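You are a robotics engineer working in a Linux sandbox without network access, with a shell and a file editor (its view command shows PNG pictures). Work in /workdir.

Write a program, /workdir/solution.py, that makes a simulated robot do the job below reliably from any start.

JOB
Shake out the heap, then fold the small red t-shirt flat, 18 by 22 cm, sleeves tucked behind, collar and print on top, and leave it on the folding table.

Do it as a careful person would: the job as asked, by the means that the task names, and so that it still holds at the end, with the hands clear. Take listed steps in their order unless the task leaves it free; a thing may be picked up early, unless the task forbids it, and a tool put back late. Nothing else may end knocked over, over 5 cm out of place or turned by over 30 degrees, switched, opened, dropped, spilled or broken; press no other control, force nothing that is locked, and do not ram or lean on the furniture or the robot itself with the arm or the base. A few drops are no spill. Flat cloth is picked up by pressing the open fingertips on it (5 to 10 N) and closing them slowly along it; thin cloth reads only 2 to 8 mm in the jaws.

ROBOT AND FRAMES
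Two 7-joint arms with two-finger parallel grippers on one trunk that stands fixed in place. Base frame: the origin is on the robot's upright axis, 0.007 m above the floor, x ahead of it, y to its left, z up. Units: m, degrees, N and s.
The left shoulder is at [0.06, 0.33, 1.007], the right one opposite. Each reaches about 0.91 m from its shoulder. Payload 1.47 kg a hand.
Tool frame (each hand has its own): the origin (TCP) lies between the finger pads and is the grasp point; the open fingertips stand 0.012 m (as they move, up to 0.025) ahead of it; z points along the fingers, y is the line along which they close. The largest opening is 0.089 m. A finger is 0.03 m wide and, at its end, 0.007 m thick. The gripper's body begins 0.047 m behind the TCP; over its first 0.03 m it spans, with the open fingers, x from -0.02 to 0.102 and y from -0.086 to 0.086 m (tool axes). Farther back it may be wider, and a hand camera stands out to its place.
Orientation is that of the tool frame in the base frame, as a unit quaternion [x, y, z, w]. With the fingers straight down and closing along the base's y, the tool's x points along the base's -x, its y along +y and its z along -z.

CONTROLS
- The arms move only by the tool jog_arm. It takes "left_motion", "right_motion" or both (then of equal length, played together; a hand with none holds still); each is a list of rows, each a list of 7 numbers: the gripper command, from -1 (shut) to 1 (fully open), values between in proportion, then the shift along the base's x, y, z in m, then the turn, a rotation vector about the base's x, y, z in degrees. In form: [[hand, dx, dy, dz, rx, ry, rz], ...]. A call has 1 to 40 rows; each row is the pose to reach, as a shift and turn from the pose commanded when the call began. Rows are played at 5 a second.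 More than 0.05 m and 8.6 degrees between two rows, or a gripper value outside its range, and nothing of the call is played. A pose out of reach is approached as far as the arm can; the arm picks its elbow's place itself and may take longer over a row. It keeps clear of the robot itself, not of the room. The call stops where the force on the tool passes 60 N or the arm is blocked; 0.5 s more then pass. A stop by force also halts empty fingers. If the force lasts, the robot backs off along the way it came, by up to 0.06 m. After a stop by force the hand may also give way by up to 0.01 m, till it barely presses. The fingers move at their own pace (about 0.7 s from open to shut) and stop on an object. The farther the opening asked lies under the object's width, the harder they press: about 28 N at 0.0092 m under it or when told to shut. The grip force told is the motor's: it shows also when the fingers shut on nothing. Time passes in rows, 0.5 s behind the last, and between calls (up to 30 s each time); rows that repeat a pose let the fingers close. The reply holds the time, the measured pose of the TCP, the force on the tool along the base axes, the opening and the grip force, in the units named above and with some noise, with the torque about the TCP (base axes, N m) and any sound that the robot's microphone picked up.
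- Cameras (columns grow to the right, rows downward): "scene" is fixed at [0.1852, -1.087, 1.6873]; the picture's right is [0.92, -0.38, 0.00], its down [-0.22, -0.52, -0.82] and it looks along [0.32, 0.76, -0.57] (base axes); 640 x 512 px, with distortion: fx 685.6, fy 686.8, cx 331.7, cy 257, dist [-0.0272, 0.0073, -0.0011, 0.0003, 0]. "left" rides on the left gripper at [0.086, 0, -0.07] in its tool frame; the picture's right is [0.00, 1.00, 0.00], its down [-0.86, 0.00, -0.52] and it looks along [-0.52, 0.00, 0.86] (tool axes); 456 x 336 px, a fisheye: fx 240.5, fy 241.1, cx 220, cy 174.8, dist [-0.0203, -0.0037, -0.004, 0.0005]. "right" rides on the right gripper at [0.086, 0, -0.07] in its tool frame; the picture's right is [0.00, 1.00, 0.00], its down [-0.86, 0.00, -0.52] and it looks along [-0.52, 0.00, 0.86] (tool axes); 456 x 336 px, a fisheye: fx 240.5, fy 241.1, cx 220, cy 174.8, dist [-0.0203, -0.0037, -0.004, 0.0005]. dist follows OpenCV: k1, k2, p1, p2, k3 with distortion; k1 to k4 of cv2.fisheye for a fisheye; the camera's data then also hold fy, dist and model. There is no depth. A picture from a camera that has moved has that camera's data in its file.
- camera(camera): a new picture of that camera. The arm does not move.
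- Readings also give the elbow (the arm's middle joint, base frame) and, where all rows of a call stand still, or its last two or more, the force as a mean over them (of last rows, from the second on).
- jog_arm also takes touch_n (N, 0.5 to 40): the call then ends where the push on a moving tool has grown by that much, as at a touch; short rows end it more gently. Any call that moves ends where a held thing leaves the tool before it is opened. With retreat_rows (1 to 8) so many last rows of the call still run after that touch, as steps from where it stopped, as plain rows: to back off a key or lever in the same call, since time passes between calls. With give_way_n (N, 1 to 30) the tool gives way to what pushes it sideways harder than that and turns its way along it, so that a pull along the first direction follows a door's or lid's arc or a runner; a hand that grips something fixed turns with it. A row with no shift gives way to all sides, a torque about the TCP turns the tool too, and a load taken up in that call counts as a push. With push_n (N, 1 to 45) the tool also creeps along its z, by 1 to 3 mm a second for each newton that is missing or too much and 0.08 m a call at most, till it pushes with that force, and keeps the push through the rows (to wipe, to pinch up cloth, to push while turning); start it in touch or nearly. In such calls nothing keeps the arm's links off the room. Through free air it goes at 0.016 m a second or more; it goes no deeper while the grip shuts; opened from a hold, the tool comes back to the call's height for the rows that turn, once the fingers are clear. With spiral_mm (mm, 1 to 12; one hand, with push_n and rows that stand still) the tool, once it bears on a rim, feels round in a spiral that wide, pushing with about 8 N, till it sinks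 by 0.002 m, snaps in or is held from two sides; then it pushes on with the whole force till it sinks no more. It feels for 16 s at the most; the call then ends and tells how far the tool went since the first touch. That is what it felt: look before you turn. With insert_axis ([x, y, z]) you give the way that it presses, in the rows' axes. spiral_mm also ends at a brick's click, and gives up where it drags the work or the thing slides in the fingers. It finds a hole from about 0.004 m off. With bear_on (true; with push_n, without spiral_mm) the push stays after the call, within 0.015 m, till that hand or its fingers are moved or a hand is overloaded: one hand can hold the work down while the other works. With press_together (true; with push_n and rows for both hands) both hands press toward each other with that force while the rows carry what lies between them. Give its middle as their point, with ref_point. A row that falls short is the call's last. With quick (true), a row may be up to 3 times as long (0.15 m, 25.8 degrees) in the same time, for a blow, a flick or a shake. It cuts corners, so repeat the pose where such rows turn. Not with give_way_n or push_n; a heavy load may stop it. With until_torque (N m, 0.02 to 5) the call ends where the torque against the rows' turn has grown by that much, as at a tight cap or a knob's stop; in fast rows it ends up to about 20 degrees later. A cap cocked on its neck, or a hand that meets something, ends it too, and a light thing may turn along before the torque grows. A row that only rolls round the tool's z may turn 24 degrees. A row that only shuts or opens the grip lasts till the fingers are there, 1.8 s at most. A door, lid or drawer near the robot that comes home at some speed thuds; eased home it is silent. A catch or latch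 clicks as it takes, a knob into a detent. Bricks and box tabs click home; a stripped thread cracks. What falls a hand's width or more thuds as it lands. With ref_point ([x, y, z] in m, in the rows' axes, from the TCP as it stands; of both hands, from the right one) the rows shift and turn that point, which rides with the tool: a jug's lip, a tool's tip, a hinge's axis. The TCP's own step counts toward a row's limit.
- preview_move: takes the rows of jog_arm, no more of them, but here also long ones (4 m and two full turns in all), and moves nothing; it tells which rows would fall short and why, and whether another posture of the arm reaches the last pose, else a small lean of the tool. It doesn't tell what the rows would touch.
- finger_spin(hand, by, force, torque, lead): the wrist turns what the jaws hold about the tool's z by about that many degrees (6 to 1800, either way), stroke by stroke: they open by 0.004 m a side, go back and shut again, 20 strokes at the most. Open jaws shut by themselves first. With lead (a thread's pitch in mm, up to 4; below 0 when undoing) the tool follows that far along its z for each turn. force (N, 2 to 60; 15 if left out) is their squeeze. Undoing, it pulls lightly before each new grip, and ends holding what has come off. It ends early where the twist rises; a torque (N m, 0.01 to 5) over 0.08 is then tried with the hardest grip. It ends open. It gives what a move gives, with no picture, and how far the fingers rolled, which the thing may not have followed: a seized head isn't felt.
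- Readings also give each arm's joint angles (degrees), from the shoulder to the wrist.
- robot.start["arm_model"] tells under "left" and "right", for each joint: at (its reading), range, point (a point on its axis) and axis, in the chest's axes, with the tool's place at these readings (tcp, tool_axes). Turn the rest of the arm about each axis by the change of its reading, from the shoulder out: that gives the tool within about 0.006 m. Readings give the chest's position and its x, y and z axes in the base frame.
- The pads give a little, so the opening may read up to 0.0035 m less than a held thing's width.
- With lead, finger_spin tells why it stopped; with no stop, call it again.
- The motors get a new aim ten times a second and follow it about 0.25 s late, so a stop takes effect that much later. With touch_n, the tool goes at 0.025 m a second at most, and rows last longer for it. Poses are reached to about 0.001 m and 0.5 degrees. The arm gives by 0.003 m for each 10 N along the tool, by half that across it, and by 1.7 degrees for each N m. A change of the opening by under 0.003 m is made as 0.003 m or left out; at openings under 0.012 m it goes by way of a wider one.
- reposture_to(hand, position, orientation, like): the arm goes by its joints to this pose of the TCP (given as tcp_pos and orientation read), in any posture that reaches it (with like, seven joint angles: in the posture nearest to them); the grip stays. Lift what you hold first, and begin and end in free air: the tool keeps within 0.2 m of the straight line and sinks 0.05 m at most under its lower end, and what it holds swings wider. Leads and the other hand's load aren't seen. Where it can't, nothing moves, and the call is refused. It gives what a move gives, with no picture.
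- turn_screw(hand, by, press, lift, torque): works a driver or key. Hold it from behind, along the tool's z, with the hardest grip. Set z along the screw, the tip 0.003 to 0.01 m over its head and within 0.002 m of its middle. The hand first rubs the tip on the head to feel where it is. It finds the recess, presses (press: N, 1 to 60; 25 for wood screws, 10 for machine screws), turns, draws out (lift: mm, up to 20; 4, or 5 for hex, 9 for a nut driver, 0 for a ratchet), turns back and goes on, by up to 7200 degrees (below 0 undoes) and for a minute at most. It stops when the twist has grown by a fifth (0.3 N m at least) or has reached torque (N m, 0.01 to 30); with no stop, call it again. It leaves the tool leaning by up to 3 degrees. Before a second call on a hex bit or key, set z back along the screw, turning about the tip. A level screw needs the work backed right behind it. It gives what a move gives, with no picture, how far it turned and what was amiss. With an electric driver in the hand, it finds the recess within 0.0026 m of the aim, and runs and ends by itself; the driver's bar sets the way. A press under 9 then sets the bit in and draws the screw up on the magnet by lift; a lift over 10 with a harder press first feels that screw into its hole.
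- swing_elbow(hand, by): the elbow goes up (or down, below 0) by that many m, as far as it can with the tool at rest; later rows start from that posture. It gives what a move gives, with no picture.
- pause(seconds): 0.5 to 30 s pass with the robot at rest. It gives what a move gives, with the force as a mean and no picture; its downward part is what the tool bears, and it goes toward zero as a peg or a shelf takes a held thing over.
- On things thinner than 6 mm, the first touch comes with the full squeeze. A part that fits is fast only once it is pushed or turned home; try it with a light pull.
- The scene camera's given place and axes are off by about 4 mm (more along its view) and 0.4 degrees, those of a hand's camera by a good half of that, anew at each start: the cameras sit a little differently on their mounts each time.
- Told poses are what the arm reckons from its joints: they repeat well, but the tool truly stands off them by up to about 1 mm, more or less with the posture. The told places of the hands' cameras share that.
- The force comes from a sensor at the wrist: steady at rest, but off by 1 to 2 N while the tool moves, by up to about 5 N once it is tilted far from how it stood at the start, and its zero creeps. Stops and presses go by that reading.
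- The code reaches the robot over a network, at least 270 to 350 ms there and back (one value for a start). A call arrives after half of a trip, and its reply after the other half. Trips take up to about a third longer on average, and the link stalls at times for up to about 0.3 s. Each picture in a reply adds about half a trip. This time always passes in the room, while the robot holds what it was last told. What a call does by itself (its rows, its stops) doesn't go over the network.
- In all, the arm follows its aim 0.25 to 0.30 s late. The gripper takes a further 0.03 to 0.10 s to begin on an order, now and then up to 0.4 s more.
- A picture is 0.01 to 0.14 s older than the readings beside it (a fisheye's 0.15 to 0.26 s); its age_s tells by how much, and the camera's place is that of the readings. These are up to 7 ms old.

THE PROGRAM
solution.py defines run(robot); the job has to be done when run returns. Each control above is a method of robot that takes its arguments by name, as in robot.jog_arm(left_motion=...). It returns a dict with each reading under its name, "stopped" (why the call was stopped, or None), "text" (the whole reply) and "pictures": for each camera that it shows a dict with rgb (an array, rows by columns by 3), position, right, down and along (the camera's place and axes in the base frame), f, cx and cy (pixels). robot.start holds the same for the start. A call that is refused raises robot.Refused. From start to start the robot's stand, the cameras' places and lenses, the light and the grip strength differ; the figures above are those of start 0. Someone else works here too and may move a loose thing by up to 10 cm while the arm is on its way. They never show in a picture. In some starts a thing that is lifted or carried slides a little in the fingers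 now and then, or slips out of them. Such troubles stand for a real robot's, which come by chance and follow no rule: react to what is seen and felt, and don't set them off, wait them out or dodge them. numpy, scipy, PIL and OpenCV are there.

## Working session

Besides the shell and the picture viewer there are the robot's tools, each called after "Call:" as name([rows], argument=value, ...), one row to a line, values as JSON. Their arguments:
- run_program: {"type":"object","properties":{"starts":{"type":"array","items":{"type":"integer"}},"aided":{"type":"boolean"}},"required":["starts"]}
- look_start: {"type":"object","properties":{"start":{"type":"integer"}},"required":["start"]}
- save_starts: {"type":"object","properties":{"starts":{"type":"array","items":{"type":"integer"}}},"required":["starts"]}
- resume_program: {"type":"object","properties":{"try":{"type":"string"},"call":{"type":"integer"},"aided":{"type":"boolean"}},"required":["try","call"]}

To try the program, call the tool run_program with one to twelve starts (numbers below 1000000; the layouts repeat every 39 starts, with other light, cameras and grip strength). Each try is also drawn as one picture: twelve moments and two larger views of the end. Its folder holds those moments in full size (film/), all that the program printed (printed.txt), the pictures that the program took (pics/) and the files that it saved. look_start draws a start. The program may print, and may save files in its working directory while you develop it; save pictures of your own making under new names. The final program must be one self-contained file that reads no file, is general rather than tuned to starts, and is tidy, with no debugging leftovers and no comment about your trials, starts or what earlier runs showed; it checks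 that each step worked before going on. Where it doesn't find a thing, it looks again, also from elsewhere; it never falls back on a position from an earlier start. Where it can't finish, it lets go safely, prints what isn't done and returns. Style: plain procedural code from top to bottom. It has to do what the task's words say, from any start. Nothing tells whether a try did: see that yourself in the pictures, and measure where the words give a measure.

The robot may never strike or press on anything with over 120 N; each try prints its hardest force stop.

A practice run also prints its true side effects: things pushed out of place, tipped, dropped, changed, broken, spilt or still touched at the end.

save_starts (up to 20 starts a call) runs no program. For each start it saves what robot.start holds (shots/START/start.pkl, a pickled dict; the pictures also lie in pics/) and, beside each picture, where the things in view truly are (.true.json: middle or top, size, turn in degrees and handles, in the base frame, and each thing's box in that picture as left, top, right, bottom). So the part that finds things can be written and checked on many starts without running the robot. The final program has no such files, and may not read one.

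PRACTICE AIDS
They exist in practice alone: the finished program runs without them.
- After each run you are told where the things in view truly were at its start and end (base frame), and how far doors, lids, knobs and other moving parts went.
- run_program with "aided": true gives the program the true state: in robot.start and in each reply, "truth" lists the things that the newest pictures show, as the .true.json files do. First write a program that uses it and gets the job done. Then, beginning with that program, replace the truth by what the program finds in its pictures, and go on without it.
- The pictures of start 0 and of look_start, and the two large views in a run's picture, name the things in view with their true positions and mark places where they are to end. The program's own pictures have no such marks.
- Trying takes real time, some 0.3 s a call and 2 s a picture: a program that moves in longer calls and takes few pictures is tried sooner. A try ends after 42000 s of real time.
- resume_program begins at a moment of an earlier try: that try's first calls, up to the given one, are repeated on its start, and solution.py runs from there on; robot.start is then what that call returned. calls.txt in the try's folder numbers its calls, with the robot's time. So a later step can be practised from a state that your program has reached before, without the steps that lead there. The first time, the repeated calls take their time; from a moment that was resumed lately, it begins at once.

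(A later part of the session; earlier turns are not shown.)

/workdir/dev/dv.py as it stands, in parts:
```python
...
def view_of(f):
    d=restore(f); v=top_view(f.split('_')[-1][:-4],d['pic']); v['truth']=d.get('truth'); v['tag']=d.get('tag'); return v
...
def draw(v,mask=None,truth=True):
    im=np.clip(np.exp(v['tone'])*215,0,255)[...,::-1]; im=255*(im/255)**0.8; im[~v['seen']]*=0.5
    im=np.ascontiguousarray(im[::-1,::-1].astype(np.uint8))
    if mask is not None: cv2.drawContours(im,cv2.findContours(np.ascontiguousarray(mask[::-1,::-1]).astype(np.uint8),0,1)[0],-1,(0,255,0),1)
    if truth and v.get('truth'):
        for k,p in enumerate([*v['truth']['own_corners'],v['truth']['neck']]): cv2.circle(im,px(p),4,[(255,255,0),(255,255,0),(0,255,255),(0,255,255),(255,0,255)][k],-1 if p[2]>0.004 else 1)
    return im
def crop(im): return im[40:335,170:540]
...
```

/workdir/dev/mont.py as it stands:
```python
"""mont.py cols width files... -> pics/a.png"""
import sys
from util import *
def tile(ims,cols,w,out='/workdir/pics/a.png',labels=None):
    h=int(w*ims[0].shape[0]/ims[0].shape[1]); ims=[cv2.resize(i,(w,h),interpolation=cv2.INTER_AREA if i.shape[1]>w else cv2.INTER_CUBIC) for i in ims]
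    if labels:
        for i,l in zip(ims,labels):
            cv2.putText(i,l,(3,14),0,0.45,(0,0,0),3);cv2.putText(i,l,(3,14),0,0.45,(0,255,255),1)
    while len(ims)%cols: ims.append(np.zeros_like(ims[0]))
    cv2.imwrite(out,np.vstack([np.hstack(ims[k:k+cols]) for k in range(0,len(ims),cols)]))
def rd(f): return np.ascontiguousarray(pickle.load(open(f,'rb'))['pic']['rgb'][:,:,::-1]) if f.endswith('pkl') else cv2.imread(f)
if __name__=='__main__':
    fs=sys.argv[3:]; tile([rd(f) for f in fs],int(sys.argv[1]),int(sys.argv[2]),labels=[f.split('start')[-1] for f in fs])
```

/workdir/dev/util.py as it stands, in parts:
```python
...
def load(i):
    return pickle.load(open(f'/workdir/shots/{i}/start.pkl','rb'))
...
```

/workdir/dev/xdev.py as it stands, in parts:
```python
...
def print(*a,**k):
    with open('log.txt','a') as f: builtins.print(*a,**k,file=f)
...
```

View /workdir/pics/a.png

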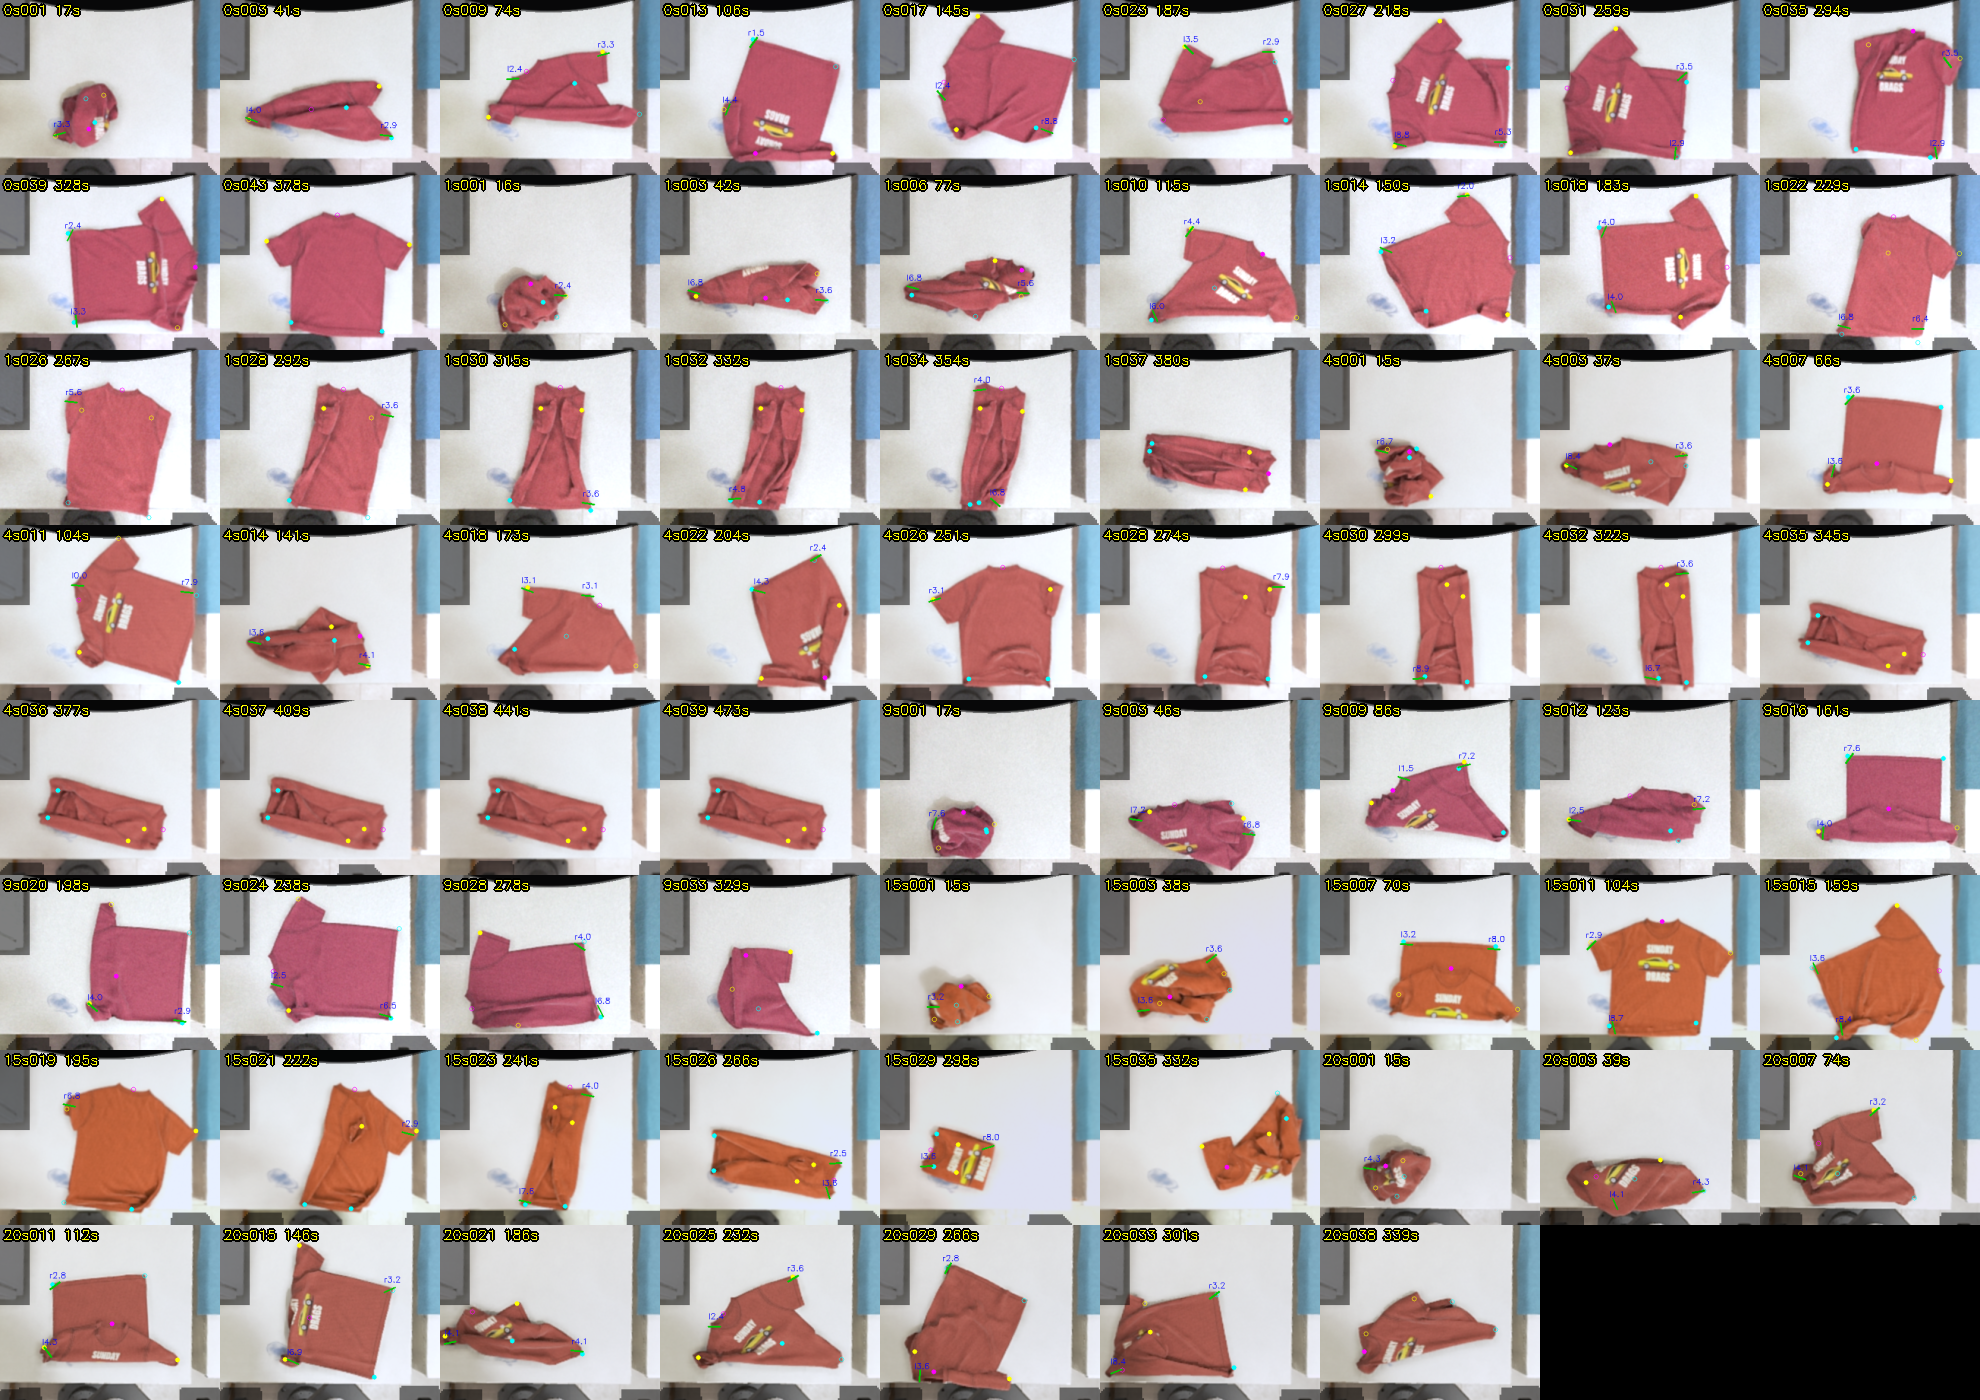

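```bash
cd /workdir/dev && cat last.py dv.py | head -80; for s in 15 4; do echo "--- $s"; awk '/marks/{p=1} p' ../runs/022_start$s/log.txt | cut -c1-230 | head -75; done
```

```text
"""last.py n cols width run... : the last n top views"""
from dv import *
from tops import jogs
ims=[];lab=[]
for r in sys.argv[4:]:
    d=r if '/' in r else '../runs/'+r; J=jogs(d); fs=sorted(glob.glob(d+'/s*_top_*')); T=[pickle.load(open(f,'rb'))['r']['t'] for f in fs]+[1e9]
    K=[k for k in range(len(fs)) if not(k and T[k]-T[k-1]<4.5)][-int(sys.argv[1]):]
    for k in K:
        f=fs[k]; v=view_of(f); im=draw(v,None); nxt=[t for t in T if t>T[k]+4.5][0]
        for a,kw,b in J:
            if 'push_n' in kw and T[k]<b['t']<nxt:
                for h in HANDS:
                    if h+'_motion' in kw:
                        p=to_table(b[h+'_tcp_pos']); y=(rig['axes'].T@Rotation.from_quat(b[h+'_orientation']).as_matrix())[:,1]*0.02
                        cv2.line(im,px(p-y),px(p+y),(0,200,0),1); cv2.putText(im,f"{h[0]}{b[h+'_gripper_width']*1000:.1f}",px(p+[0.025,0.02,0]),0,0.4,(255,0,0),1)
        ims.append(crop(im)); lab.append(r.split('start')[-1]+f.split('/')[-1][:4]+f" {T[k]:.0f}s")
tile(ims,int(sys.argv[2]),int(sys.argv[3]),labels=lab)
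"""dev helpers that load the solution's parts"""
import sys,re
from util import *
import util
from mont import tile
for f in sorted(glob.glob('/workdir/dev/parts/*.py')): exec(compile(open(f).read(),f,'exec'))
def restore(f):
    d=pickle.load(open(f,'rb'))
    st=d.get('start') or load(int(re.search(r'_start(\d+)',f).group(1))%39)
    rig.update(start=st,now=d['r'],grip={h:1 for h in HANDS}); set_frame(np.degrees(np.arctan2(d['R'][1,0],d['R'][0,0])),d['o'])
    return d
def view_of(f):
    d=restore(f); v=top_view(f.split('_')[-1][:-4],d['pic']); v['truth']=d.get('truth'); v['tag']=d.get('tag'); return v
def px(p): return int(round((MAP_Y[-1]-p[1])/CELL)),int(round((MAP_X[-1]-p[0])/CELL))
def draw(v,mask=None,truth=True):
    im=np.clip(np.exp(v['tone'])*215,0,255)[...,::-1]; im=255*(im/255)**0.8; im[~v['seen']]*=0.5
    im=np.ascontiguousarray(im[::-1,::-1].astype(np.uint8))
    if mask is not None: cv2.drawContours(im,cv2.findContours(np.ascontiguousarray(mask[::-1,::-1]).astype(np.uint8),0,1)[0],-1,(0,255,0),1)
    if truth and v.get('truth'):
        for k,p in enumerate([*v['truth']['own_corners'],v['truth']['neck']]): cv2.circle(im,px(p),4,[(255,255,0),(255,255,0),(0,255,255),(0,255,255),(255,0,255)][k],-1 if p[2]>0.004 else 1)
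    return im
def crop(im): return im[40:335,170:540]
if __name__=='__main__':
    ims=[];fs=sys.argv[3:]
    for f in fs:
        v=view_of(f); ims.append(crop(draw(v,shirt_cells(v))))
    tile(ims,int(sys.argv[1]),int(sys.argv[2]),labels=[f.split('start')[-1][:-4] for f in fs])
--- 15
   marks 3 2 8 9 14 1 1 6 39 33 28 38 28 5 1 78
   pair 1.181 [0.022, 0.114] [-0.181, 0.025] [[0.001, 0.138], [0.012, -0.083]]
   shift [0.002, 0.0] 0.010
   shift [0.0, 0.0] 0.048
175s/2851 pinch l[0.024, 0.112, 0.026]w3.6 r[-0.18, 0.026, 0.028]w8.4
180s/2924 stretch l[-0.11, 0.061, 0.425]w2.9 r[-0.112, -0.178, 0.424]w3.6
183s/2970 stretch l[-0.111, 0.062, 0.424]w3.2 r[-0.112, -0.181, 0.425]w3.6
   laid 0.243 [0.24, 0.0] ([-0.15, -0.05] 0.000)
192s/3080 let_go l[-0.186, 0.069, 0.16]w27.9 r[-0.186, -0.168, 0.162]w27.6
== s019 195s 0.91 0.038
   lie 0.669 True down -11.601 [-0.199, -0.068] 0.991 area 0.133
   marks 5 3 3 2 3 6 2 30 20 4 3 6 2 9 2 7
   edges (0.185 -0.196) ([-0.05, -0.243] [0.06, 0.293] [-0.029, -0.139] [0.031, 0.15])
   tracked 0.796 {hem:[-0.202, -0.069] angle:349.079 size:0.991}
   edges (0.185 -0.197) ([-0.046, -0.239] [0.057, 0.297] [-0.028, -0.143] [0.029, 0.15])
   carry {right:([0.151, 0.067] [-0.046, -0.239] 0.005)} (45 25) True
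   shift [0.0, 0.0] 0.016
211s/3208 pinch r[0.152, 0.066, 0.031]w6.8
217s/3297 let_go r[0.098, -0.204, 0.147]w27.9
== s021 222s 0.68 0.038
   tracked 0.782 {hem:[-0.195, -0.064] angle:344.979 size:0.971}
   edges (0.086 -0.183) ([0.069, 0.259] [0.036, 0.134])
   carry {right:([0.055, -0.332] [0.069, 0.259] 0.005)} (45 25) True
   shift [0.0, -0.002] 0.019
232s/3358 pinch r[0.057, -0.332, 0.027]w2.9
239s/3455 let_go r[0.133, -0.041, 0.143]w27.6
== s023 241s 0.44 0.052
   tracked 0.628 {hem:[-0.19, -0.058] angle:351.792 size:0.986}
   edges (0.057 -0.088) ()
   strip 0.167 0.431 {hem:[-0.188, -0.057] size:1.000 angle:348.462}
   carry {left:([0.211, -0.077] [-0.338, 0.069] 0.010) right:([0.182, -0.198] [-0.338, 0.069] 0.010)} (45 25) (left room [-0.206, 0.345, 0.34])
   carry {left:([0.211, -0.077] [-0.338, 0.069] 0.010) right:([0.182, -0.198] [-0.338, 0.069] 0.010)} (None -25) (left room [-0.206, 0.345, 0.34])
   goal {hem:[-0.017, 0.114] angle:-100.000 size:1.000}
   carry {left:([-0.174, 0.013] None None) right:([0.182, -0.198] None None)} (0.800 0.400 0) True
   shift [0.002, 0.002] 0.032
   shift [0.002, -0.002] 0.014
258s/3601 pinch l[-0.171, 0.013, 0.027]w7.6 r[0.185, -0.198, 0.031]w4.0
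264s/3700 let_go l[0.056, 0.105, 0.148]w27.9 r[-0.146, -0.262, 0.152]w27.6
== s026 266s 0.46 0.05
   tracked 0.670 {hem:[-0.014, 0.117] angle:-98.558 size:0.983}
   edges (0.061 -0.088) ()
   strip 0.168 0.444 {hem:[-0.008, 0.109] size:1.000 angle:-102.536}
   carry {left:([-0.146, -0.264] [0.077, 0.344] 0.010) right:([-0.043, -0.291] [0.077, 0.344] 0.010)} (45 25) True
   shift [0.0, -0.002] 0.016
   shift [-0.002, -0.002] 0.020
284s/3872 pinch l[-0.143, -0.267, 0.027]w3.6 r[-0.043, -0.293, 0.031]w2.5
293s/4048 let_go l[-0.07, 0.074, 0.082]w27.6 r[0.033, 0.058, 0.086]w28.3
  reposture left [-31.7, 24.1, 65.5, 123.1, -7.2, 14.4, -43.3] [ 12. -30.   0. 123.   0.  87.  -0.] 292.9
    -> [11.2, -30.7, 0.3, 123.7, 0.3, 86.6, -0.3] 295.9 None
== s029 298s 0.25 0.04
   rect 0.170 0.220 0.828 49.760
done None
   HINDERED again (arms [-0.097, 0.036, 0.135])
301s/4089 let_go l[-0.245, 0.355, 0.359]w27.6
== s031 302s 0.25 0.04
   lie 0.200 False up -44.948 [-0.312, 0.184] 1.001 area 0.031
   pair -0.840 [-0.056, 0.143] [0.01, -0.065] None
   shift [0.002, 0.002] 0.025
   shift [0.0, -0.004] 0.047
313s/4222 pinch l[-0.052, 0.142, 0.028]w3.6 r[0.01, -0.066, 0.033]w8.0
318s/4297 stretch l[-0.112, 0.063, 0.423]w2.9 r[-0.111, -0.183, 0.425]w7.6
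321s/4350 stretch l[-0.112, 0.064, 0.423]w2.9 r[-0.111, -0.185, 0.426]w7.6
   laid 0.249 [0.232, 0.062] ([-0.083, -0.2] 15.000)
329s/4480 let_go l[-0.127, -0.083, 0.158]w27.6 r[-0.066, -0.317, 0.156]w28.3
== s035 332s 0.43 0.051
CAP
--- 4
   marks 3 1 3 3 0 8 13 2 11 1 4 1 2 9 13 47
   edges (0.196 -0.177) ([0.015, -0.3] [-0.011, 0.221] [0.007, -0.14] [-0.006, 0.126])
   tracked 0.857 {hem:[-0.205, -0.13] angle:363.410 size:0.961}
   edges (0.190 -0.178) ([0.017, -0.293] [-0.014, 0.228] [0.008, -0.139] [-0.008, 0.126])
   carry {right:([0.082, 0.113] [0.017, -0.293] 0.005)} (45 25) True
   shift [0.0, 0.002] 0.011
263s/3571 pinch r[0.085, 0.115, 0.029]w3.1
271s/3645 let_go r[0.103, -0.208, 0.149]w28.1
== s028 274s 0.64 0.043
   tracked 0.778 {hem:[-0.2, -0.123] angle:359.495 size:0.954}
   edges (0.086 -0.164) ([0.002, 0.19] [0.001, 0.136])
   carry {right:([0.127, -0.302] [0.002, 0.19] 0.005)} (45 25) True
   shift [0.002, -0.002] 0.015
288s/3755 pinch r[0.13, -0.302, 0.029]w7.9
296s/3845 let_go r[0.131, -0.078, 0.146]w29.3
== s030 299s 0.48 0.043
   tracked 0.836 {hem:[-0.204, -0.131] angle:362.474 size:0.958}
   edges (0.085 -0.085) ([0.002, -0.056])
   carry {right:([-0.181, -0.033] [0.002, -0.056] 0.005)} (45 25) True
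   shift [0.0, 0.0] 0.075
314s/3978 pinch r[-0.179, -0.033, 0.029]w8.9
320s/4047 let_go r[-0.177, -0.124, 0.146]w28.1
== s032 322s 0.46 0.04
   tracked 0.928 {hem:[-0.202, -0.135] angle:363.133 size:0.951}
   edges (0.085 -0.085) ()
   strip 0.176 0.418 {hem:[-0.219, -0.139] size:1.000 angle:363.729}
   carry {left:([0.168, -0.043] [-0.341, -0.022] 0.010) right:([0.173, -0.182] [-0.341, -0.022] 0.010)} (45 25) (left reach [-0.13, 0.013, 0.43])
   carry {left:([0.168, -0.043] [-0.341, -0.022] 0.010) right:([0.173, -0.182] [-0.341, -0.022] 0.010)} (None -25) (left reach [-0.13, 0.013, 0.43])
   goal {hem:[-0.017, 0.153] angle:-100.000 size:1.000}
   carry {left:([-0.181, -0.07] None None) right:([0.173, -0.182] None None)} (0.800 0.400 0) True
   shift [0.004, -0.002] 0.010
   shift [0.0, 0.0] 0.027
336s/4161 pinch l[-0.177, -0.074, 0.032]w6.7 r[0.175, -0.18, 0.03]w3.6
343s/4266 let_go l[0.059, 0.108, 0.155]w28.3 r[-0.152, -0.218, 0.15]w27.6
== s035 345s 0.45 0.038
   tracked 0.862 {hem:[0.0, 0.137] angle:-105.279 size:0.943}
   edges (0.081 -0.081) ()
   strip 0.171 0.419 {hem:[0.003, 0.152] size:1.000 angle:-104.895}
   carry {left:([-0.151, -0.211] [0.086, 0.322] 0.010) right:([-0.028, -0.235] [0.086, 0.322] 0.010)} (45 25) (left reach [-0.128, -0.125, 0.14])
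   carry {left:([-0.151, -0.211] [0.086, 0.322] 0.010) right:([-0.028, -0.235] [0.086, 0.322] 0.010)} (None -25) (left room [-0.301, 0.531, 0.369])
   carry {left:([-0.151, -0.211] [0.059, 0.22] 0.190) right:([-0.028, -0.235] [0.059, 0.22] 0.190)} (45 25) (left reach [-0.116, -0.078, 0.16])
   carry {left:([-0.151, -0.211] [0.059, 0.22] 0.190) right:([-0.028, -0.235] [0.059, 0.22] 0.190)} (None -25) (left reach [-0.225, 0.009, 0.206])
   carry {left:([-0.151, -0.211] [0.047, 0.177] 0.233) right:([-0.028, -0.235] [0.047, 0.177] 0.233)} (45 25) (left reach [-0.117, -0.081, 0.153])
   carry {left:([-0.151, -0.211] [0.047, 0.177] 0.233) right:([-0.028, -0.235] [0.047, 0.177] 0.233)} (None -25) (left reach [-0.313, -0.04, 0.208])
   HINDERED could not bring the shirt's shoulders within reach (left room [-0.288, 0.512, 0.331])
== s036 377s 0.45 0.038
   tracked 0.878 {hem:[0.0, 0.138] angle:-105.210 size:0.944}
   edges (0.082 -0.081) ()
   strip 0.171 0.417 {hem:[0.004, 0.154] size:1.000 angle:-104.858}
   carry {left:([-0.151, -0.211] [0.086, 0.323] 0.010) right:([-0.027, -0.233] [0.086, 0.323] 0.010)} (45 25) (left reach [-0.128, -0.125, 0.14])
   carry {left:([-0.151, -0.211] [0.086, 0.323] 0.010) right:([-0.027, -0.233] [0.086, 0.323] 0.010)} (None -25) (left reach [-0.2, 0.039, 0.154])
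   carry {left:([-0.151, -0.211] [0.059, 0.221] 0.190) right:([-0.027, -0.233] [0.059, 0.221] 0.190)} (45 25) (left reach [-0.116, -0.078, 0.16])
   carry {left:([-0.151, -0.211] [0.059, 0.221] 0.190) right:([-0.027, -0.233] [0.059, 0.221] 0.190)} (None -25) (left reach [-0.248, -0.082, 0.201])
   carry {left:([-0.151, -0.211] [0.047, 0.178] 0.233) right:([-0.027, -0.233] [0.047, 0.178] 0.233)} (45 25) (left reach [-0.116, -0.08, 0.153])
   carry {left:([-0.151, -0.211] [0.047, 0.178] 0.233) right:([-0.027, -0.233] [0.047, 0.178] 0.233)} (None -25) (left reach [-0.255, 0.021, 0.193])
   HINDERED could not bring the shirt's shoulders within reach (left reach [-0.188, -0.017, 0.167])
== s037 409s 0.45 0.038
   tracked 0.879 {hem:[0.002, 0.136] angle:-105.485 size:0.944}
   edges (0.082 -0.081) ()
   strip 0.172 0.416 {hem:[0.005, 0.15] size:1.000 angle:-105.130}
   carry {left:([-0.148, -0.216] [0.087, 0.32] 0.010) right:([-0.025, -0.234] [0.087, 0.32] 0.010)} (45 25) (left reach [-0.066, 0.089, 0.079])
   carry {left:([-0.148, -0.216] [0.087, 0.32] 0.010) right:([-0.025, -0.234] [0.087, 0.32] 0.010)} (None -25) (left reach [-0.285, -0.043, 0.219])
   carry {left:([-0.148, -0.216] [0.059, 0.219] 0.190) right:([-0.025, -0.234] [0.059, 0.219] 0.190)} (45 25) (left reach [-0.093, -0.013, 0.098])
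   carry {left:([-0.148, -0.216] [0.059, 0.219] 0.190) right:([-0.025, -0.234] [0.059, 0.219] 0.190)} (None -25) (left reach [-0.233, -0.008, 0.227])
   carry {left:([-0.148, -0.216] [0.047, 0.176] 0.233) right:([-0.025, -0.234] [0.047, 0.176] 0.233)} (45 25) (left reach [-0.104, -0.053, 0.098])
   carry {left:([-0.148, -0.216] [0.047, 0.176] 0.233) right:([-0.025, -0.234] [0.047, 0.176] 0.233)} (None -25) (left reach [-0.168, 0.0, 0.237])
   HINDERED could not bring the shirt's shoulders within reach (left reach [-0.217, 0.044, 0.188])
== s038 441s 0.45 0.038
   tracked 0.863 {hem:[-0.001, 0.138] angle:-105.152 size:0.945}
   edges (0.082 -0.081) ()
   strip 0.172 0.418 {hem:[0.003, 0.155] size:1.000 angle:-104.721}
   carry {left:([-0.15, -0.212] [0.086, 0.327] 0.010) right:([-0.028, -0.234] [0.086, 0.327] 0.010)} (45 25) (left reach [-0.128, -0.125, 0.14])
   carry {left:([-0.15, -0.212] [0.086, 0.327] 0.010) right:([-0.028, -0.234] [0.086, 0.327] 0.010)} (None -25) (left reach [-0.21, 0.012, 0.214])
   carry {left:([-0.15, -0.212] [0.059, 0.225] 0.190) right:([-0.028, -0.234] [0.059, 0.225] 0.190)} (45 25) (left reach [-0.115, -0.077, 0.16])
   carry {left:([-0.15, -0.212] [0.059, 0.225] 0.190) right:([-0.028, -0.234] [0.059, 0.225] 0.190)} (None -25) (left reach [-0.292, -0.048, 0.243])
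```

```bash
cd /workdir/dev && cat t6.py mont.py; ls ../runs/022_start15/ | tr '\n' ' '; python3 - <<'E'
from dv import *
ims=[]
for f in ['s019_top_right','s021_top_right','s023_top_right','s026_top_right','s029_top_right']:
    v=view_of('../runs/022_start15/'+f+'.pkl'); ims.append(cv2.resize(crop(draw(v)),None,fx=1.7,fy=1.7,interpolation=cv2.INTER_CUBIC))
d=pickle.load(open('../runs/022_start15/s030_scene_scene.pkl','rb')); print({k:(np.round(v,3).tolist() if isinstance(v,np.ndarray) else v) for k,v in d['truth'].items()})
ims.append(d['pic']['rgb'][...,::-1].copy())
tile(ims,3,630)
E
```

```text
from dv import *
ims=[]
for f in sys.argv[1:]:
    v=view_of(f); im=draw(v,None)
    im=cv2.resize(im,None,fx=3,fy=3,interpolation=cv2.INTER_CUBIC)
    for x in np.arange(-0.25,0.3,0.05):
        for y in np.arange(-0.35,0.25,0.05):
            c=tuple(3*np.array(px((x,y)))+1); cv2.drawMarker(im,c,(255,0,0) if abs(x)>1e-6 or abs(y)>1e-6 else (0,255,0),0,7,1)
    ims.append(im[3*90:3*330,3*220:3*490])
tile(ims,2,810)
"""mont.py cols width files... -> pics/a.png"""
import sys
from util import *
def tile(ims,cols,w,out='/workdir/pics/a.png',labels=None):
    h=int(w*ims[0].shape[0]/ims[0].shape[1]); ims=[cv2.resize(i,(w,h),interpolation=cv2.INTER_AREA if i.shape[1]>w else cv2.INTER_CUBIC) for i in ims]
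    if labels:
        for i,l in zip(ims,labels):
            cv2.putText(i,l,(3,14),0,0.45,(0,0,0),3);cv2.putText(i,l,(3,14),0,0.45,(0,255,255),1)
    while len(ims)%cols: ims.append(np.zeros_like(ims[0]))
    cv2.imwrite(out,np.vstack([np.hstack(ims[k:k+cols]) for k in range(0,len(ims),cols)]))
def rd(f): return np.ascontiguousarray(pickle.load(open(f,'rb'))['pic']['rgb'][:,:,::-1]) if f.endswith('pkl') else cv2.imread(f)
if __name__=='__main__':
    fs=sys.argv[3:]; tile([rd(f) for f in fs],int(sys.argv[1]),int(sys.argv[2]),labels=[f.split('start')[-1] for f in fs])
calls.txt film film.png jogs.pk log.txt pics printed.txt s001_top_right.pkl s002_near_right.pkl s003_top_right.pkl s004_near_left.pkl s005_near_right.pkl s006_scene_scene.pkl s007_top_right.pkl s008_near_left.pkl s009_near_right.pkl s010_scene_scene.pkl s011_top_right.pkl s012_near_right.pkl s013_near_left.pkl s014_scene_scene.pkl s015_top_right.pkl s016_near_left.pkl s017_near_right.pkl s018_scene_scene.pkl s019_top_right.pkl s020_near_right.pkl s021_top_right.pkl s022_near_right.pkl s023_top_right.pkl s024_near_left.pkl s025_near_right.pkl s026_top_right.pkl s027_near_left.pkl s028_near_right.pkl s029_top_right.pkl s030_scene_scene.pkl s031_top_right.pkl s032_near_left.pkl s033_near_right.pkl s034_scene_scene.pkl s035_top_right.pkl solution.py {'name': 'small red t-shirt', 'centre': [-0.03, 0.026, 0.014], 'corners': [[-0.134, -0.043, 0.012], [0.025, -0.081, 0.007], [0.08, 0.101, 0.013], [-0.064, 0.157, 0.021]], 'top_z': 0.899, 'own_corners': [[-0.055, 0.119, 0.004], [0.056, 0.108, 0.004], [-0.075, 0.042, 0.015], [0.019, 0.035, 0.013]], 'lies_open': 0.25, 'neck': [0.003, 0.129, 0.003]}
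```

View /workdir/pics/a.png

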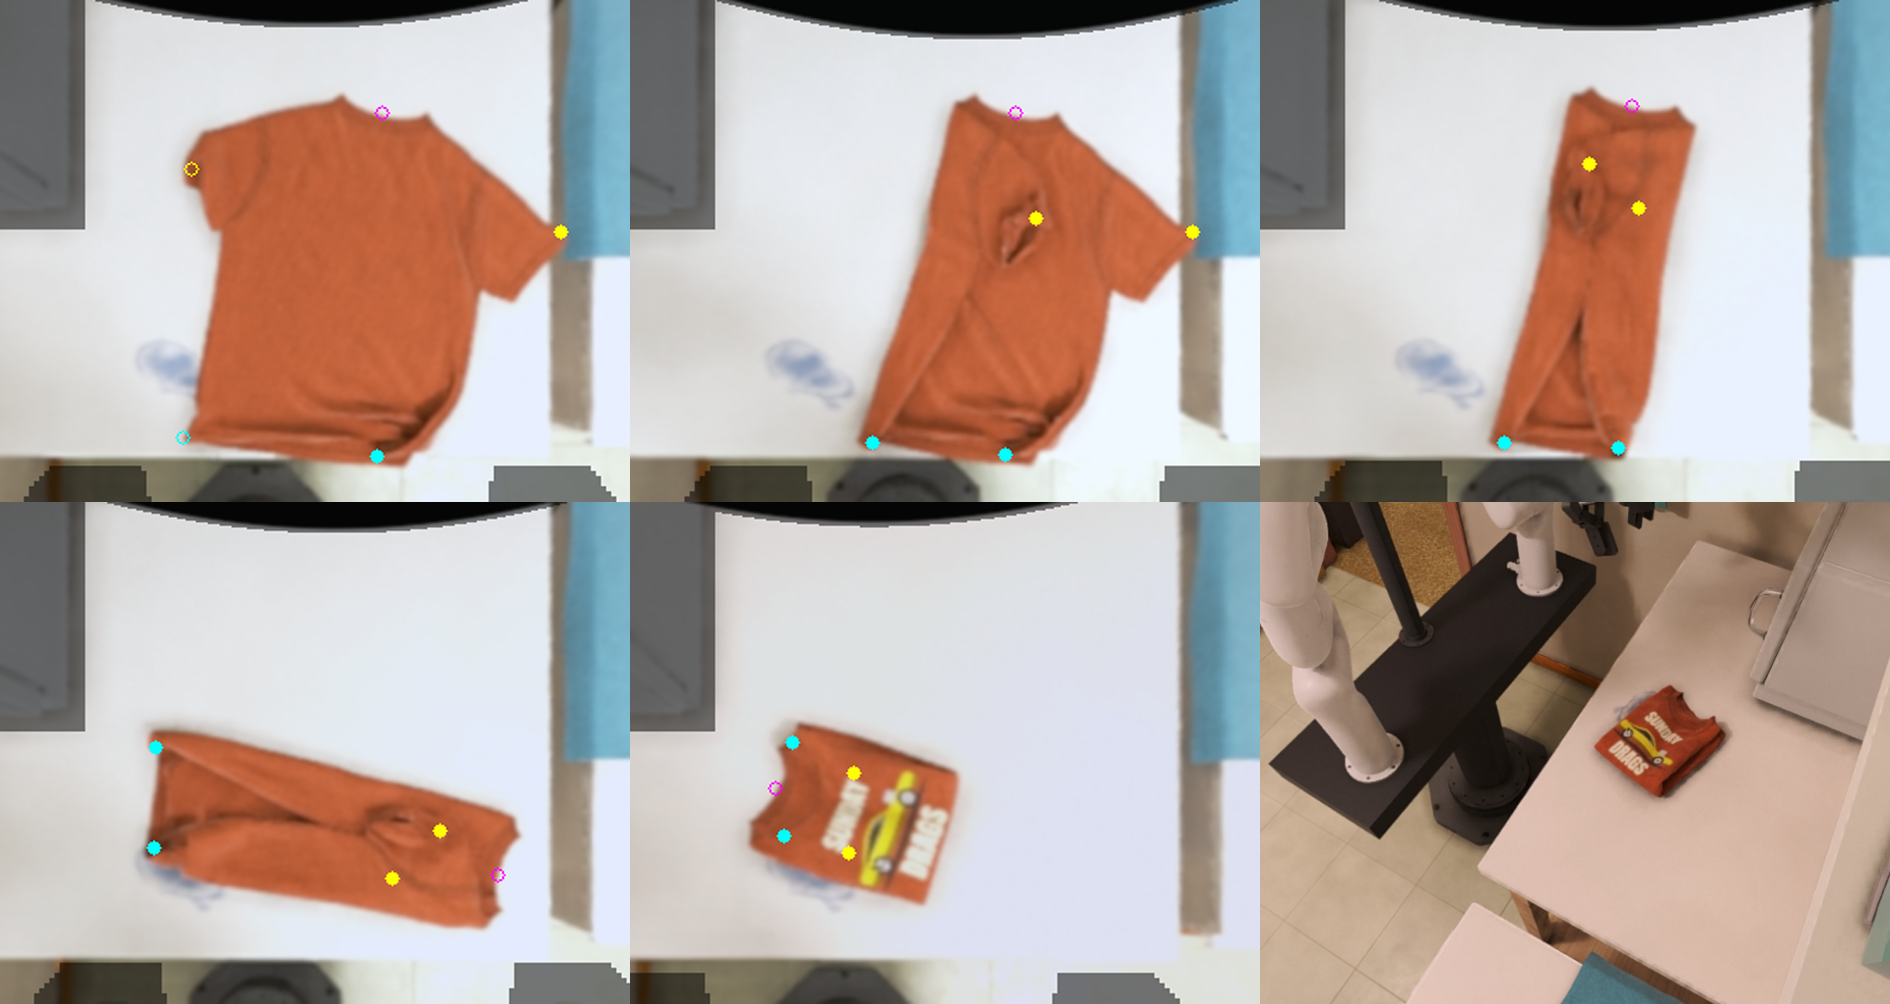

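```bash
cd /workdir/dev && cat parts/25_shirt.py parts/20_vision.py
```

```text
# ---------------------------------------------------------------- recognising the shirt

# The shirt's cut as it lies face down: x from the hem to the collar, y to the wearer's left.
LENGTH = 0.42
WIDTH, HEIGHT = 0.18, 0.22
HALF_CUT = {"hem": (0.0, 0.155), "armpit": (0.247, 0.152), "cuff": (0.233, 0.196), "sleeve": (0.315, 0.246),
            "shoulder": (0.378, 0.15), "collar": (LENGTH, 0.048), "neck": (0.404, 0.026)}
CUT = np.vstack([np.array(list(HALF_CUT.values())) * [1, -1], list(HALF_CUT.values())[::-1]])
STRIP = np.array([(0, -1), (0.4, -1), (LENGTH, -0.53), (LENGTH, 0.53), (0.4, 1), (0, 1)]) * [1, WIDTH / 2]
PRINT_MIDDLE, PRINT_SIZE = np.array([0.287, 0.0]), np.array([0.115, 0.135])


def normals_of(rim):
    return -across(unit(np.roll(rim, -2, 0) - np.roll(rim, 2, 0)).T).T


def pattern_of(*polygons):
    rims = [evenly(polygon, 0.004) for polygon in polygons]
    return cKDTree(np.vstack(rims)), np.vstack([normals_of(rim) for rim in rims])


SPREAD, PARTLY_FOLDED = pattern_of(CUT), pattern_of(CUT, STRIP)


def spun(points, degrees):
    return np.asarray(points) @ np.array([heading(degrees), heading(degrees + 90)])


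def placed(lie, points):
    """Where points of the cut are on the table when the shirt lies so."""
    return lie["hem"] + lie["size"] * spun(points, lie["angle"])


def on_cut(lie, points):
    return spun(points - lie["hem"], -lie["angle"]) / lie["size"]


def cells_within(polygon):
    corners = np.round((polygon - MAP[0, 0]) / CELL).astype(np.int32)[:, ::-1]
    return cv2.fillPoly(np.zeros(MAP.shape[:2], np.uint8), [corners], 1) > 0


def print_cells(view):
    """Cells of the shirt that show the white lettering or the yellow car."""
    green, inner = view["tone"][..., 1], morph(view["shirt"], cv2.MORPH_ERODE, 0.006) & view["seen"]
    return inner & (green > 0.45 * np.median(green[view["shirt"]]))


def likely_lies(rim, weight, pattern, angles):
    """Placements of the cut that many stretches of a rim vote for."""
    normals, lies = normals_of(rim), []
    for angle in angles:
        mine, its = np.nonzero(normals @ spun(pattern[1], angle).T > 0.95)
        cells = np.round((rim[mine] - spun(pattern[0].data[its] - [0.24, 0], angle)) / 0.005).astype(int)
        low = cells.min(0)
        votes = np.zeros(cells.max(0) - low + 1, np.float32)
        np.add.at(votes, tuple((cells - low).T), weight[mine])
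        votes = cv2.GaussianBlur(votes, (0, 0), 1.3)
        middle = (np.unravel_index(votes.argmax(), votes.shape) + low) * 0.005
        lies.append((votes.max(), {"hem": middle - 0.24 * heading(angle), "angle": angle, "size": 1.0}))
    return [lie for _, lie in sorted(lies, key=lambda option: -option[0])[:36]]


def agreement(lie, rim, pattern, slack):
    """For each rim point: how well it lies on the cut's rim, how far outside that it is, and the normal there."""
    points = on_cut(lie, rim)
    nearest = pattern[0].query(points)[1]
    offset, normals = points - pattern[0].data[nearest], pattern[1][nearest]
    aligned = np.clip(((normals_of(points) * normals).sum(1) - 0.75) / 0.2, 0, 1)
    return aligned * np.exp(-(offset ** 2).sum(1) / (2 * slack ** 2)), (offset * normals).sum(1), normals


def refined(lie, rim, weight, pattern):
    """The lie shifted, turned and sized to fit the rim closely."""
    for slack in (0.012, 0.01, 0.008, 0.006, 0.006):
        match, outside, normals = agreement(lie, rim, pattern, slack)
        points = on_cut(lie, rim)
        slopes = np.column_stack([normals, (across(points.T).T * normals).sum(1), (points * normals).sum(1)])
        weighted = slopes.T * match * weight
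        step = np.linalg.solve(weighted @ slopes + np.diag([0.3, 0.3, 0.02, 0.6]),
                               weighted @ outside + [0, 0, 0, 0.6 * (1 - lie["size"])])
        lie = {"hem": placed(lie, step[:2]), "angle": lie["angle"] + np.degrees(step[2]),
               "size": float(np.clip(lie["size"] + step[3], 0.93, 1.07))}
    return lie


def recognise(view):
    """How the shirt's flat part lies: place, turn and size, which face is up, and how sure that is."""
    rim = outline(view["shirt"])
    weight = np.interp(rim[:, 0], [FRONT + 0.03, FRONT + 0.07], [0.25, 1.0])
    printed, best = print_cells(view), None
    for lie in likely_lies(rim, weight, SPREAD, range(0, 360, 5)):
        lie = refined(lie, rim, weight, SPREAD)
        match = agreement(lie, rim, SPREAD, 0.007)[0]
        run = ndimage.uniform_filter1d(match, 25, mode="wrap")
        stray = view["shirt"] & ~morph(cells_within(placed(lie, CUT)), cv2.MORPH_DILATE, 0.012)
        zone = cells_within(placed(lie, PRINT_MIDDLE + 0.58 * PRINT_SIZE * [(1, 1), (-1, 1), (-1, -1), (1, -1)]))
        shown, astray = (printed & zone).sum() * CELL ** 2, (printed & ~zone).sum() * CELL ** 2
        score = 0.004 * (match * run) @ weight - 12 * stray.sum() * CELL ** 2 + 40 * shown - 20 * astray
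        if best is None or score > best["score"]:
            best = {**lie, "score": score, "face_up": shown > 0.0002, "rim": rim, "match": match}
    return {**best, "sure": best["score"] > 0.28 and area_of(view["shirt"]) > 0.062}


def tracked(view, earlier):
    """How the partly folded shirt lies, given roughly how it should; None if it has lost its shape."""
    rim = outline(view["shirt"])
    weight = np.ones(len(rim))
    guesses = [earlier] + likely_lies(rim, weight, PARTLY_FOLDED, earlier["angle"] + np.arange(-30, 31, 5))
    lies = [refined(lie, rim, weight, PARTLY_FOLDED) for lie in guesses]
    scores = [agreement(lie, rim, PARTLY_FOLDED, 0.014)[0].mean()
              - min(np.linalg.norm(lie["hem"] - earlier["hem"]), 0.06) for lie in lies]
    log("tracked", max(scores), lies[np.argmax(scores)])
    return lies[np.argmax(scores)] if max(scores) > 0.35 else None


# ---------------------------------------------------------------- pictures

CELL = 0.002
MAP_X, MAP_Y = np.arange(-0.30, 0.42, CELL), np.arange(-0.48, 0.64, CELL)
MAP = np.stack(np.meshgrid(MAP_X, MAP_Y, indexing="ij"), -1)
ON_TABLE = (MAP[..., 0] > FRONT) & (MAP[..., 0] < BACK) & (MAP[..., 1] > RIGHT)
UNDER_WARMER = (MAP[..., 0] > 0.06) & (MAP[..., 1] > 0.195)
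OPEN_GRIPPER = np.array([
    [[-0.019, 0.040, -0.06], [0.019, 0.060, 0.016]], [[-0.019, -0.060, -0.06], [0.019, -0.040, 0.016]],
    [[-0.021, 0.045, -0.09], [0.021, 0.092, -0.022]], [[-0.021, -0.092, -0.09], [0.021, -0.045, -0.022]],
    [[-0.04, -0.07, -0.2], [0.04, 0.07, -0.062]],
])


def project(picture, points):
    """Pixels of base-frame points, and which of them the picture covers."""
    rays = np.asarray(points, float) - picture["position"]
    x, y, z = rays @ picture["right"], rays @ picture["down"], rays @ picture["along"]
    k = picture.get("dist", np.zeros(5))
    if picture.get("model") == "fisheye":
        radius = np.hypot(x, y) + 1e-12
        angle = np.arctan2(radius, z)
        gain = angle * np.polyval([k[3], k[2], k[1], k[0], 1], angle ** 2) / radius
        u, v, covered = x * gain, y * gain, angle < 1.02
    else:
        x, y = x / np.maximum(z, 0.01), y / np.maximum(z, 0.01)
        square = x * x + y * y
        gain = np.polyval([k[4], k[1], k[0], 1], np.minimum(square, 2))
        u = x * gain + 2 * k[2] * x * y + k[3] * (square + 2 * x * x)
        v = y * gain + k[2] * (square + 2 * y * y) + 2 * k[3] * x * y
        covered = (z > 0.01) & (square < 2)
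    u, v = picture["cx"] + picture["f"] * u, picture["cy"] + picture.get("fy", picture["f"]) * v
    rows, columns = picture["rgb"].shape[:2]
    return u, v, covered & (u > 1) & (u < columns - 2) & (v > 1) & (v < rows - 2)


def sample(picture, points):
    u, v, covered = project(picture, points)
    return cv2.remap(picture["rgb"], u.astype(np.float32), v.astype(np.float32), cv2.INTER_LINEAR), covered


def behind_boxes(eye, points, boxes):
    rays = points - eye + 1e-9
    hidden = np.zeros(points.shape[:-1], bool)
    for low, high in boxes:
        one, two = (low - eye) / rays, (high - eye) / rays
        enter, leave = np.minimum(one, two).max(-1), np.maximum(one, two).min(-1)
        hidden |= (enter < leave) & (enter < 1) & (leave > 0)
    return hidden


def hidden_cells(camera, eye):
    """Cells of the map that furniture or the robot hide from a camera."""
    coarse = MAP[1::3, 1::3]
    points = np.dstack([coarse, np.full(coarse.shape[:2], 0.004)])
    hidden = behind_boxes(eye, points, FURNITURE[[1, 3]])
    rays, state = unit(points - eye), posture()
    for hand, arm in state.items():
        tcp, tool = arm["point"], arm["tool"]
        hidden |= behind_boxes((eye - tcp) @ tool, (points - tcp) @ tool, OPEN_GRIPPER)
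        for ball in arm_balls(hand, arm["joints"])[:12 if hand == camera else None]:
            offset = ball[:3] - eye
            along = rays @ offset
            hidden |= (along > 0) & (offset @ offset - along ** 2 < (ball[3] + 0.015) ** 2)
    return cv2.resize(hidden.astype(np.float32), MAP.shape[1::-1]) > 0


def top_view(camera, picture):
    """A picture redrawn on the table's plane, with the table's colour made neutral."""
    points = np.dstack([MAP, np.full(MAP.shape[:2], 0.004)])
    rgb, seen = sample(picture, points @ rig["axes"].T + rig["origin"])
    eye = to_table(picture["position"])
    seen &= ~hidden_cells(camera, eye)
    tone = np.log(cv2.GaussianBlur(rgb.astype(np.float32), (0, 0), 0.6) + 6)
    red = tone[..., 0] - tone[..., 1]
    if (seen & ON_TABLE).sum() > 500:
        bare = seen & ON_TABLE & (red < np.percentile(red[seen & ON_TABLE], 8) + 0.15)
        tone -= np.median(tone[bare], axis=0)
    return {"picture": picture, "tone": tone, "seen": seen}


def disc(radius):
    size = 2 * int(round(radius / CELL)) + 1
    return cv2.getStructuringElement(cv2.MORPH_ELLIPSE, (size, size))


def morph(mask, operation, radius):
    return cv2.morphologyEx(mask.astype(np.uint8), operation, disc(radius)) > 0


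def cloth_cells(view):
    """Red cloth in a top view, with the print on it filled in."""
    tone, seen = view["tone"], view["seen"]
    red, yellow = tone[..., 0] - tone[..., 1], tone[..., 1] - tone[..., 2]
    strong = seen & ON_TABLE & (red > 0.45)
    if strong.sum() < 100:
        return np.zeros_like(seen)
    cloth = seen & (red > 0.42 * np.median(red[strong])) & (ON_TABLE | (red > yellow + 0.2))
    cloth |= seen & (yellow > 0.6) & (MAP[..., 0] > FRONT + 0.012) & morph(cloth, cv2.MORPH_DILATE, 0.02)
    return ndimage.binary_fill_holes(morph(morph(cloth, cv2.MORPH_CLOSE, 0.004), cv2.MORPH_OPEN, 0.004))


def shirt_cells(view):
    """The largest patch of red cloth on the table."""
    labels, count = ndimage.label(cloth_cells(view))
    return labels == 1 + np.bincount(labels[ON_TABLE], minlength=count + 2)[1:].argmax()


def outline(mask):
    """The mask's rim in table coordinates, anticlockwise, a point every 4 mm."""
    rim = max(cv2.findContours(mask.astype(np.uint8), cv2.RETR_EXTERNAL, cv2.CHAIN_APPROX_NONE)[0], key=len)[:, 0]
    rim = ndimage.gaussian_filter1d(MAP[rim[:, 1], rim[:, 0]], 1.0, axis=0, mode="wrap")
    return evenly(rim, 0.004)


def evenly(polygon, step):
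    closed = np.vstack([polygon, polygon[:1]])
    length = np.concatenate([[0], np.cumsum(np.linalg.norm(np.diff(closed, axis=0), axis=1))])
    stations = np.arange(0, length[-1], step)
    return np.column_stack([np.interp(stations, length, values) for values in closed.T])


def corners_of(mask):
    """Convex corners of a mask: (point, inward direction, turn in degrees)."""
    rim = outline(mask)
    behind, ahead = unit(rim - np.roll(rim, 7, 0)), unit(np.roll(rim, -7, 0) - rim)
    bend = wrap(bearing(ahead.T) - bearing(behind.T))
    peaks = np.flatnonzero((bend == ndimage.maximum_filter1d(bend, 13, mode="wrap")) & (bend > 25))
    return [(rim[i], unit(ahead[i] - behind[i]), bend[i]) for i in peaks]


def cell_of(points):
    index = np.round((np.asarray(points) - MAP[0, 0]) / CELL).astype(int)
    return np.clip(index[..., 0], 0, len(MAP_X) - 1), np.clip(index[..., 1], 0, len(MAP_Y) - 1)


def local_shift(earlier, view, point):
    """How far the cloth round a point lies off its place in an earlier view, and the share that still differs."""
    mask, now = earlier["shirt"], cloth_cells(view)
    distance = np.linalg.norm(MAP - point, axis=-1)
    near = view["seen"] & earlier["seen"] & (distance < 0.06)
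    if near.sum() < 500:
        return np.zeros(2), 0.0
    weight = np.exp(-(distance[near] / 0.035) ** 2)
    shifts = np.array(list(itertools.product(np.arange(-0.024, 0.025, CELL), repeat=2)))
    wrong = (mask[cell_of(MAP[near] - shifts[:, None])] != now[near]) @ weight / weight.sum()
    best = np.argmin(wrong + np.linalg.norm(shifts, axis=1))
    return shifts[best], wrong[best]


def area_of(mask):
    return mask.sum() * CELL ** 2
```

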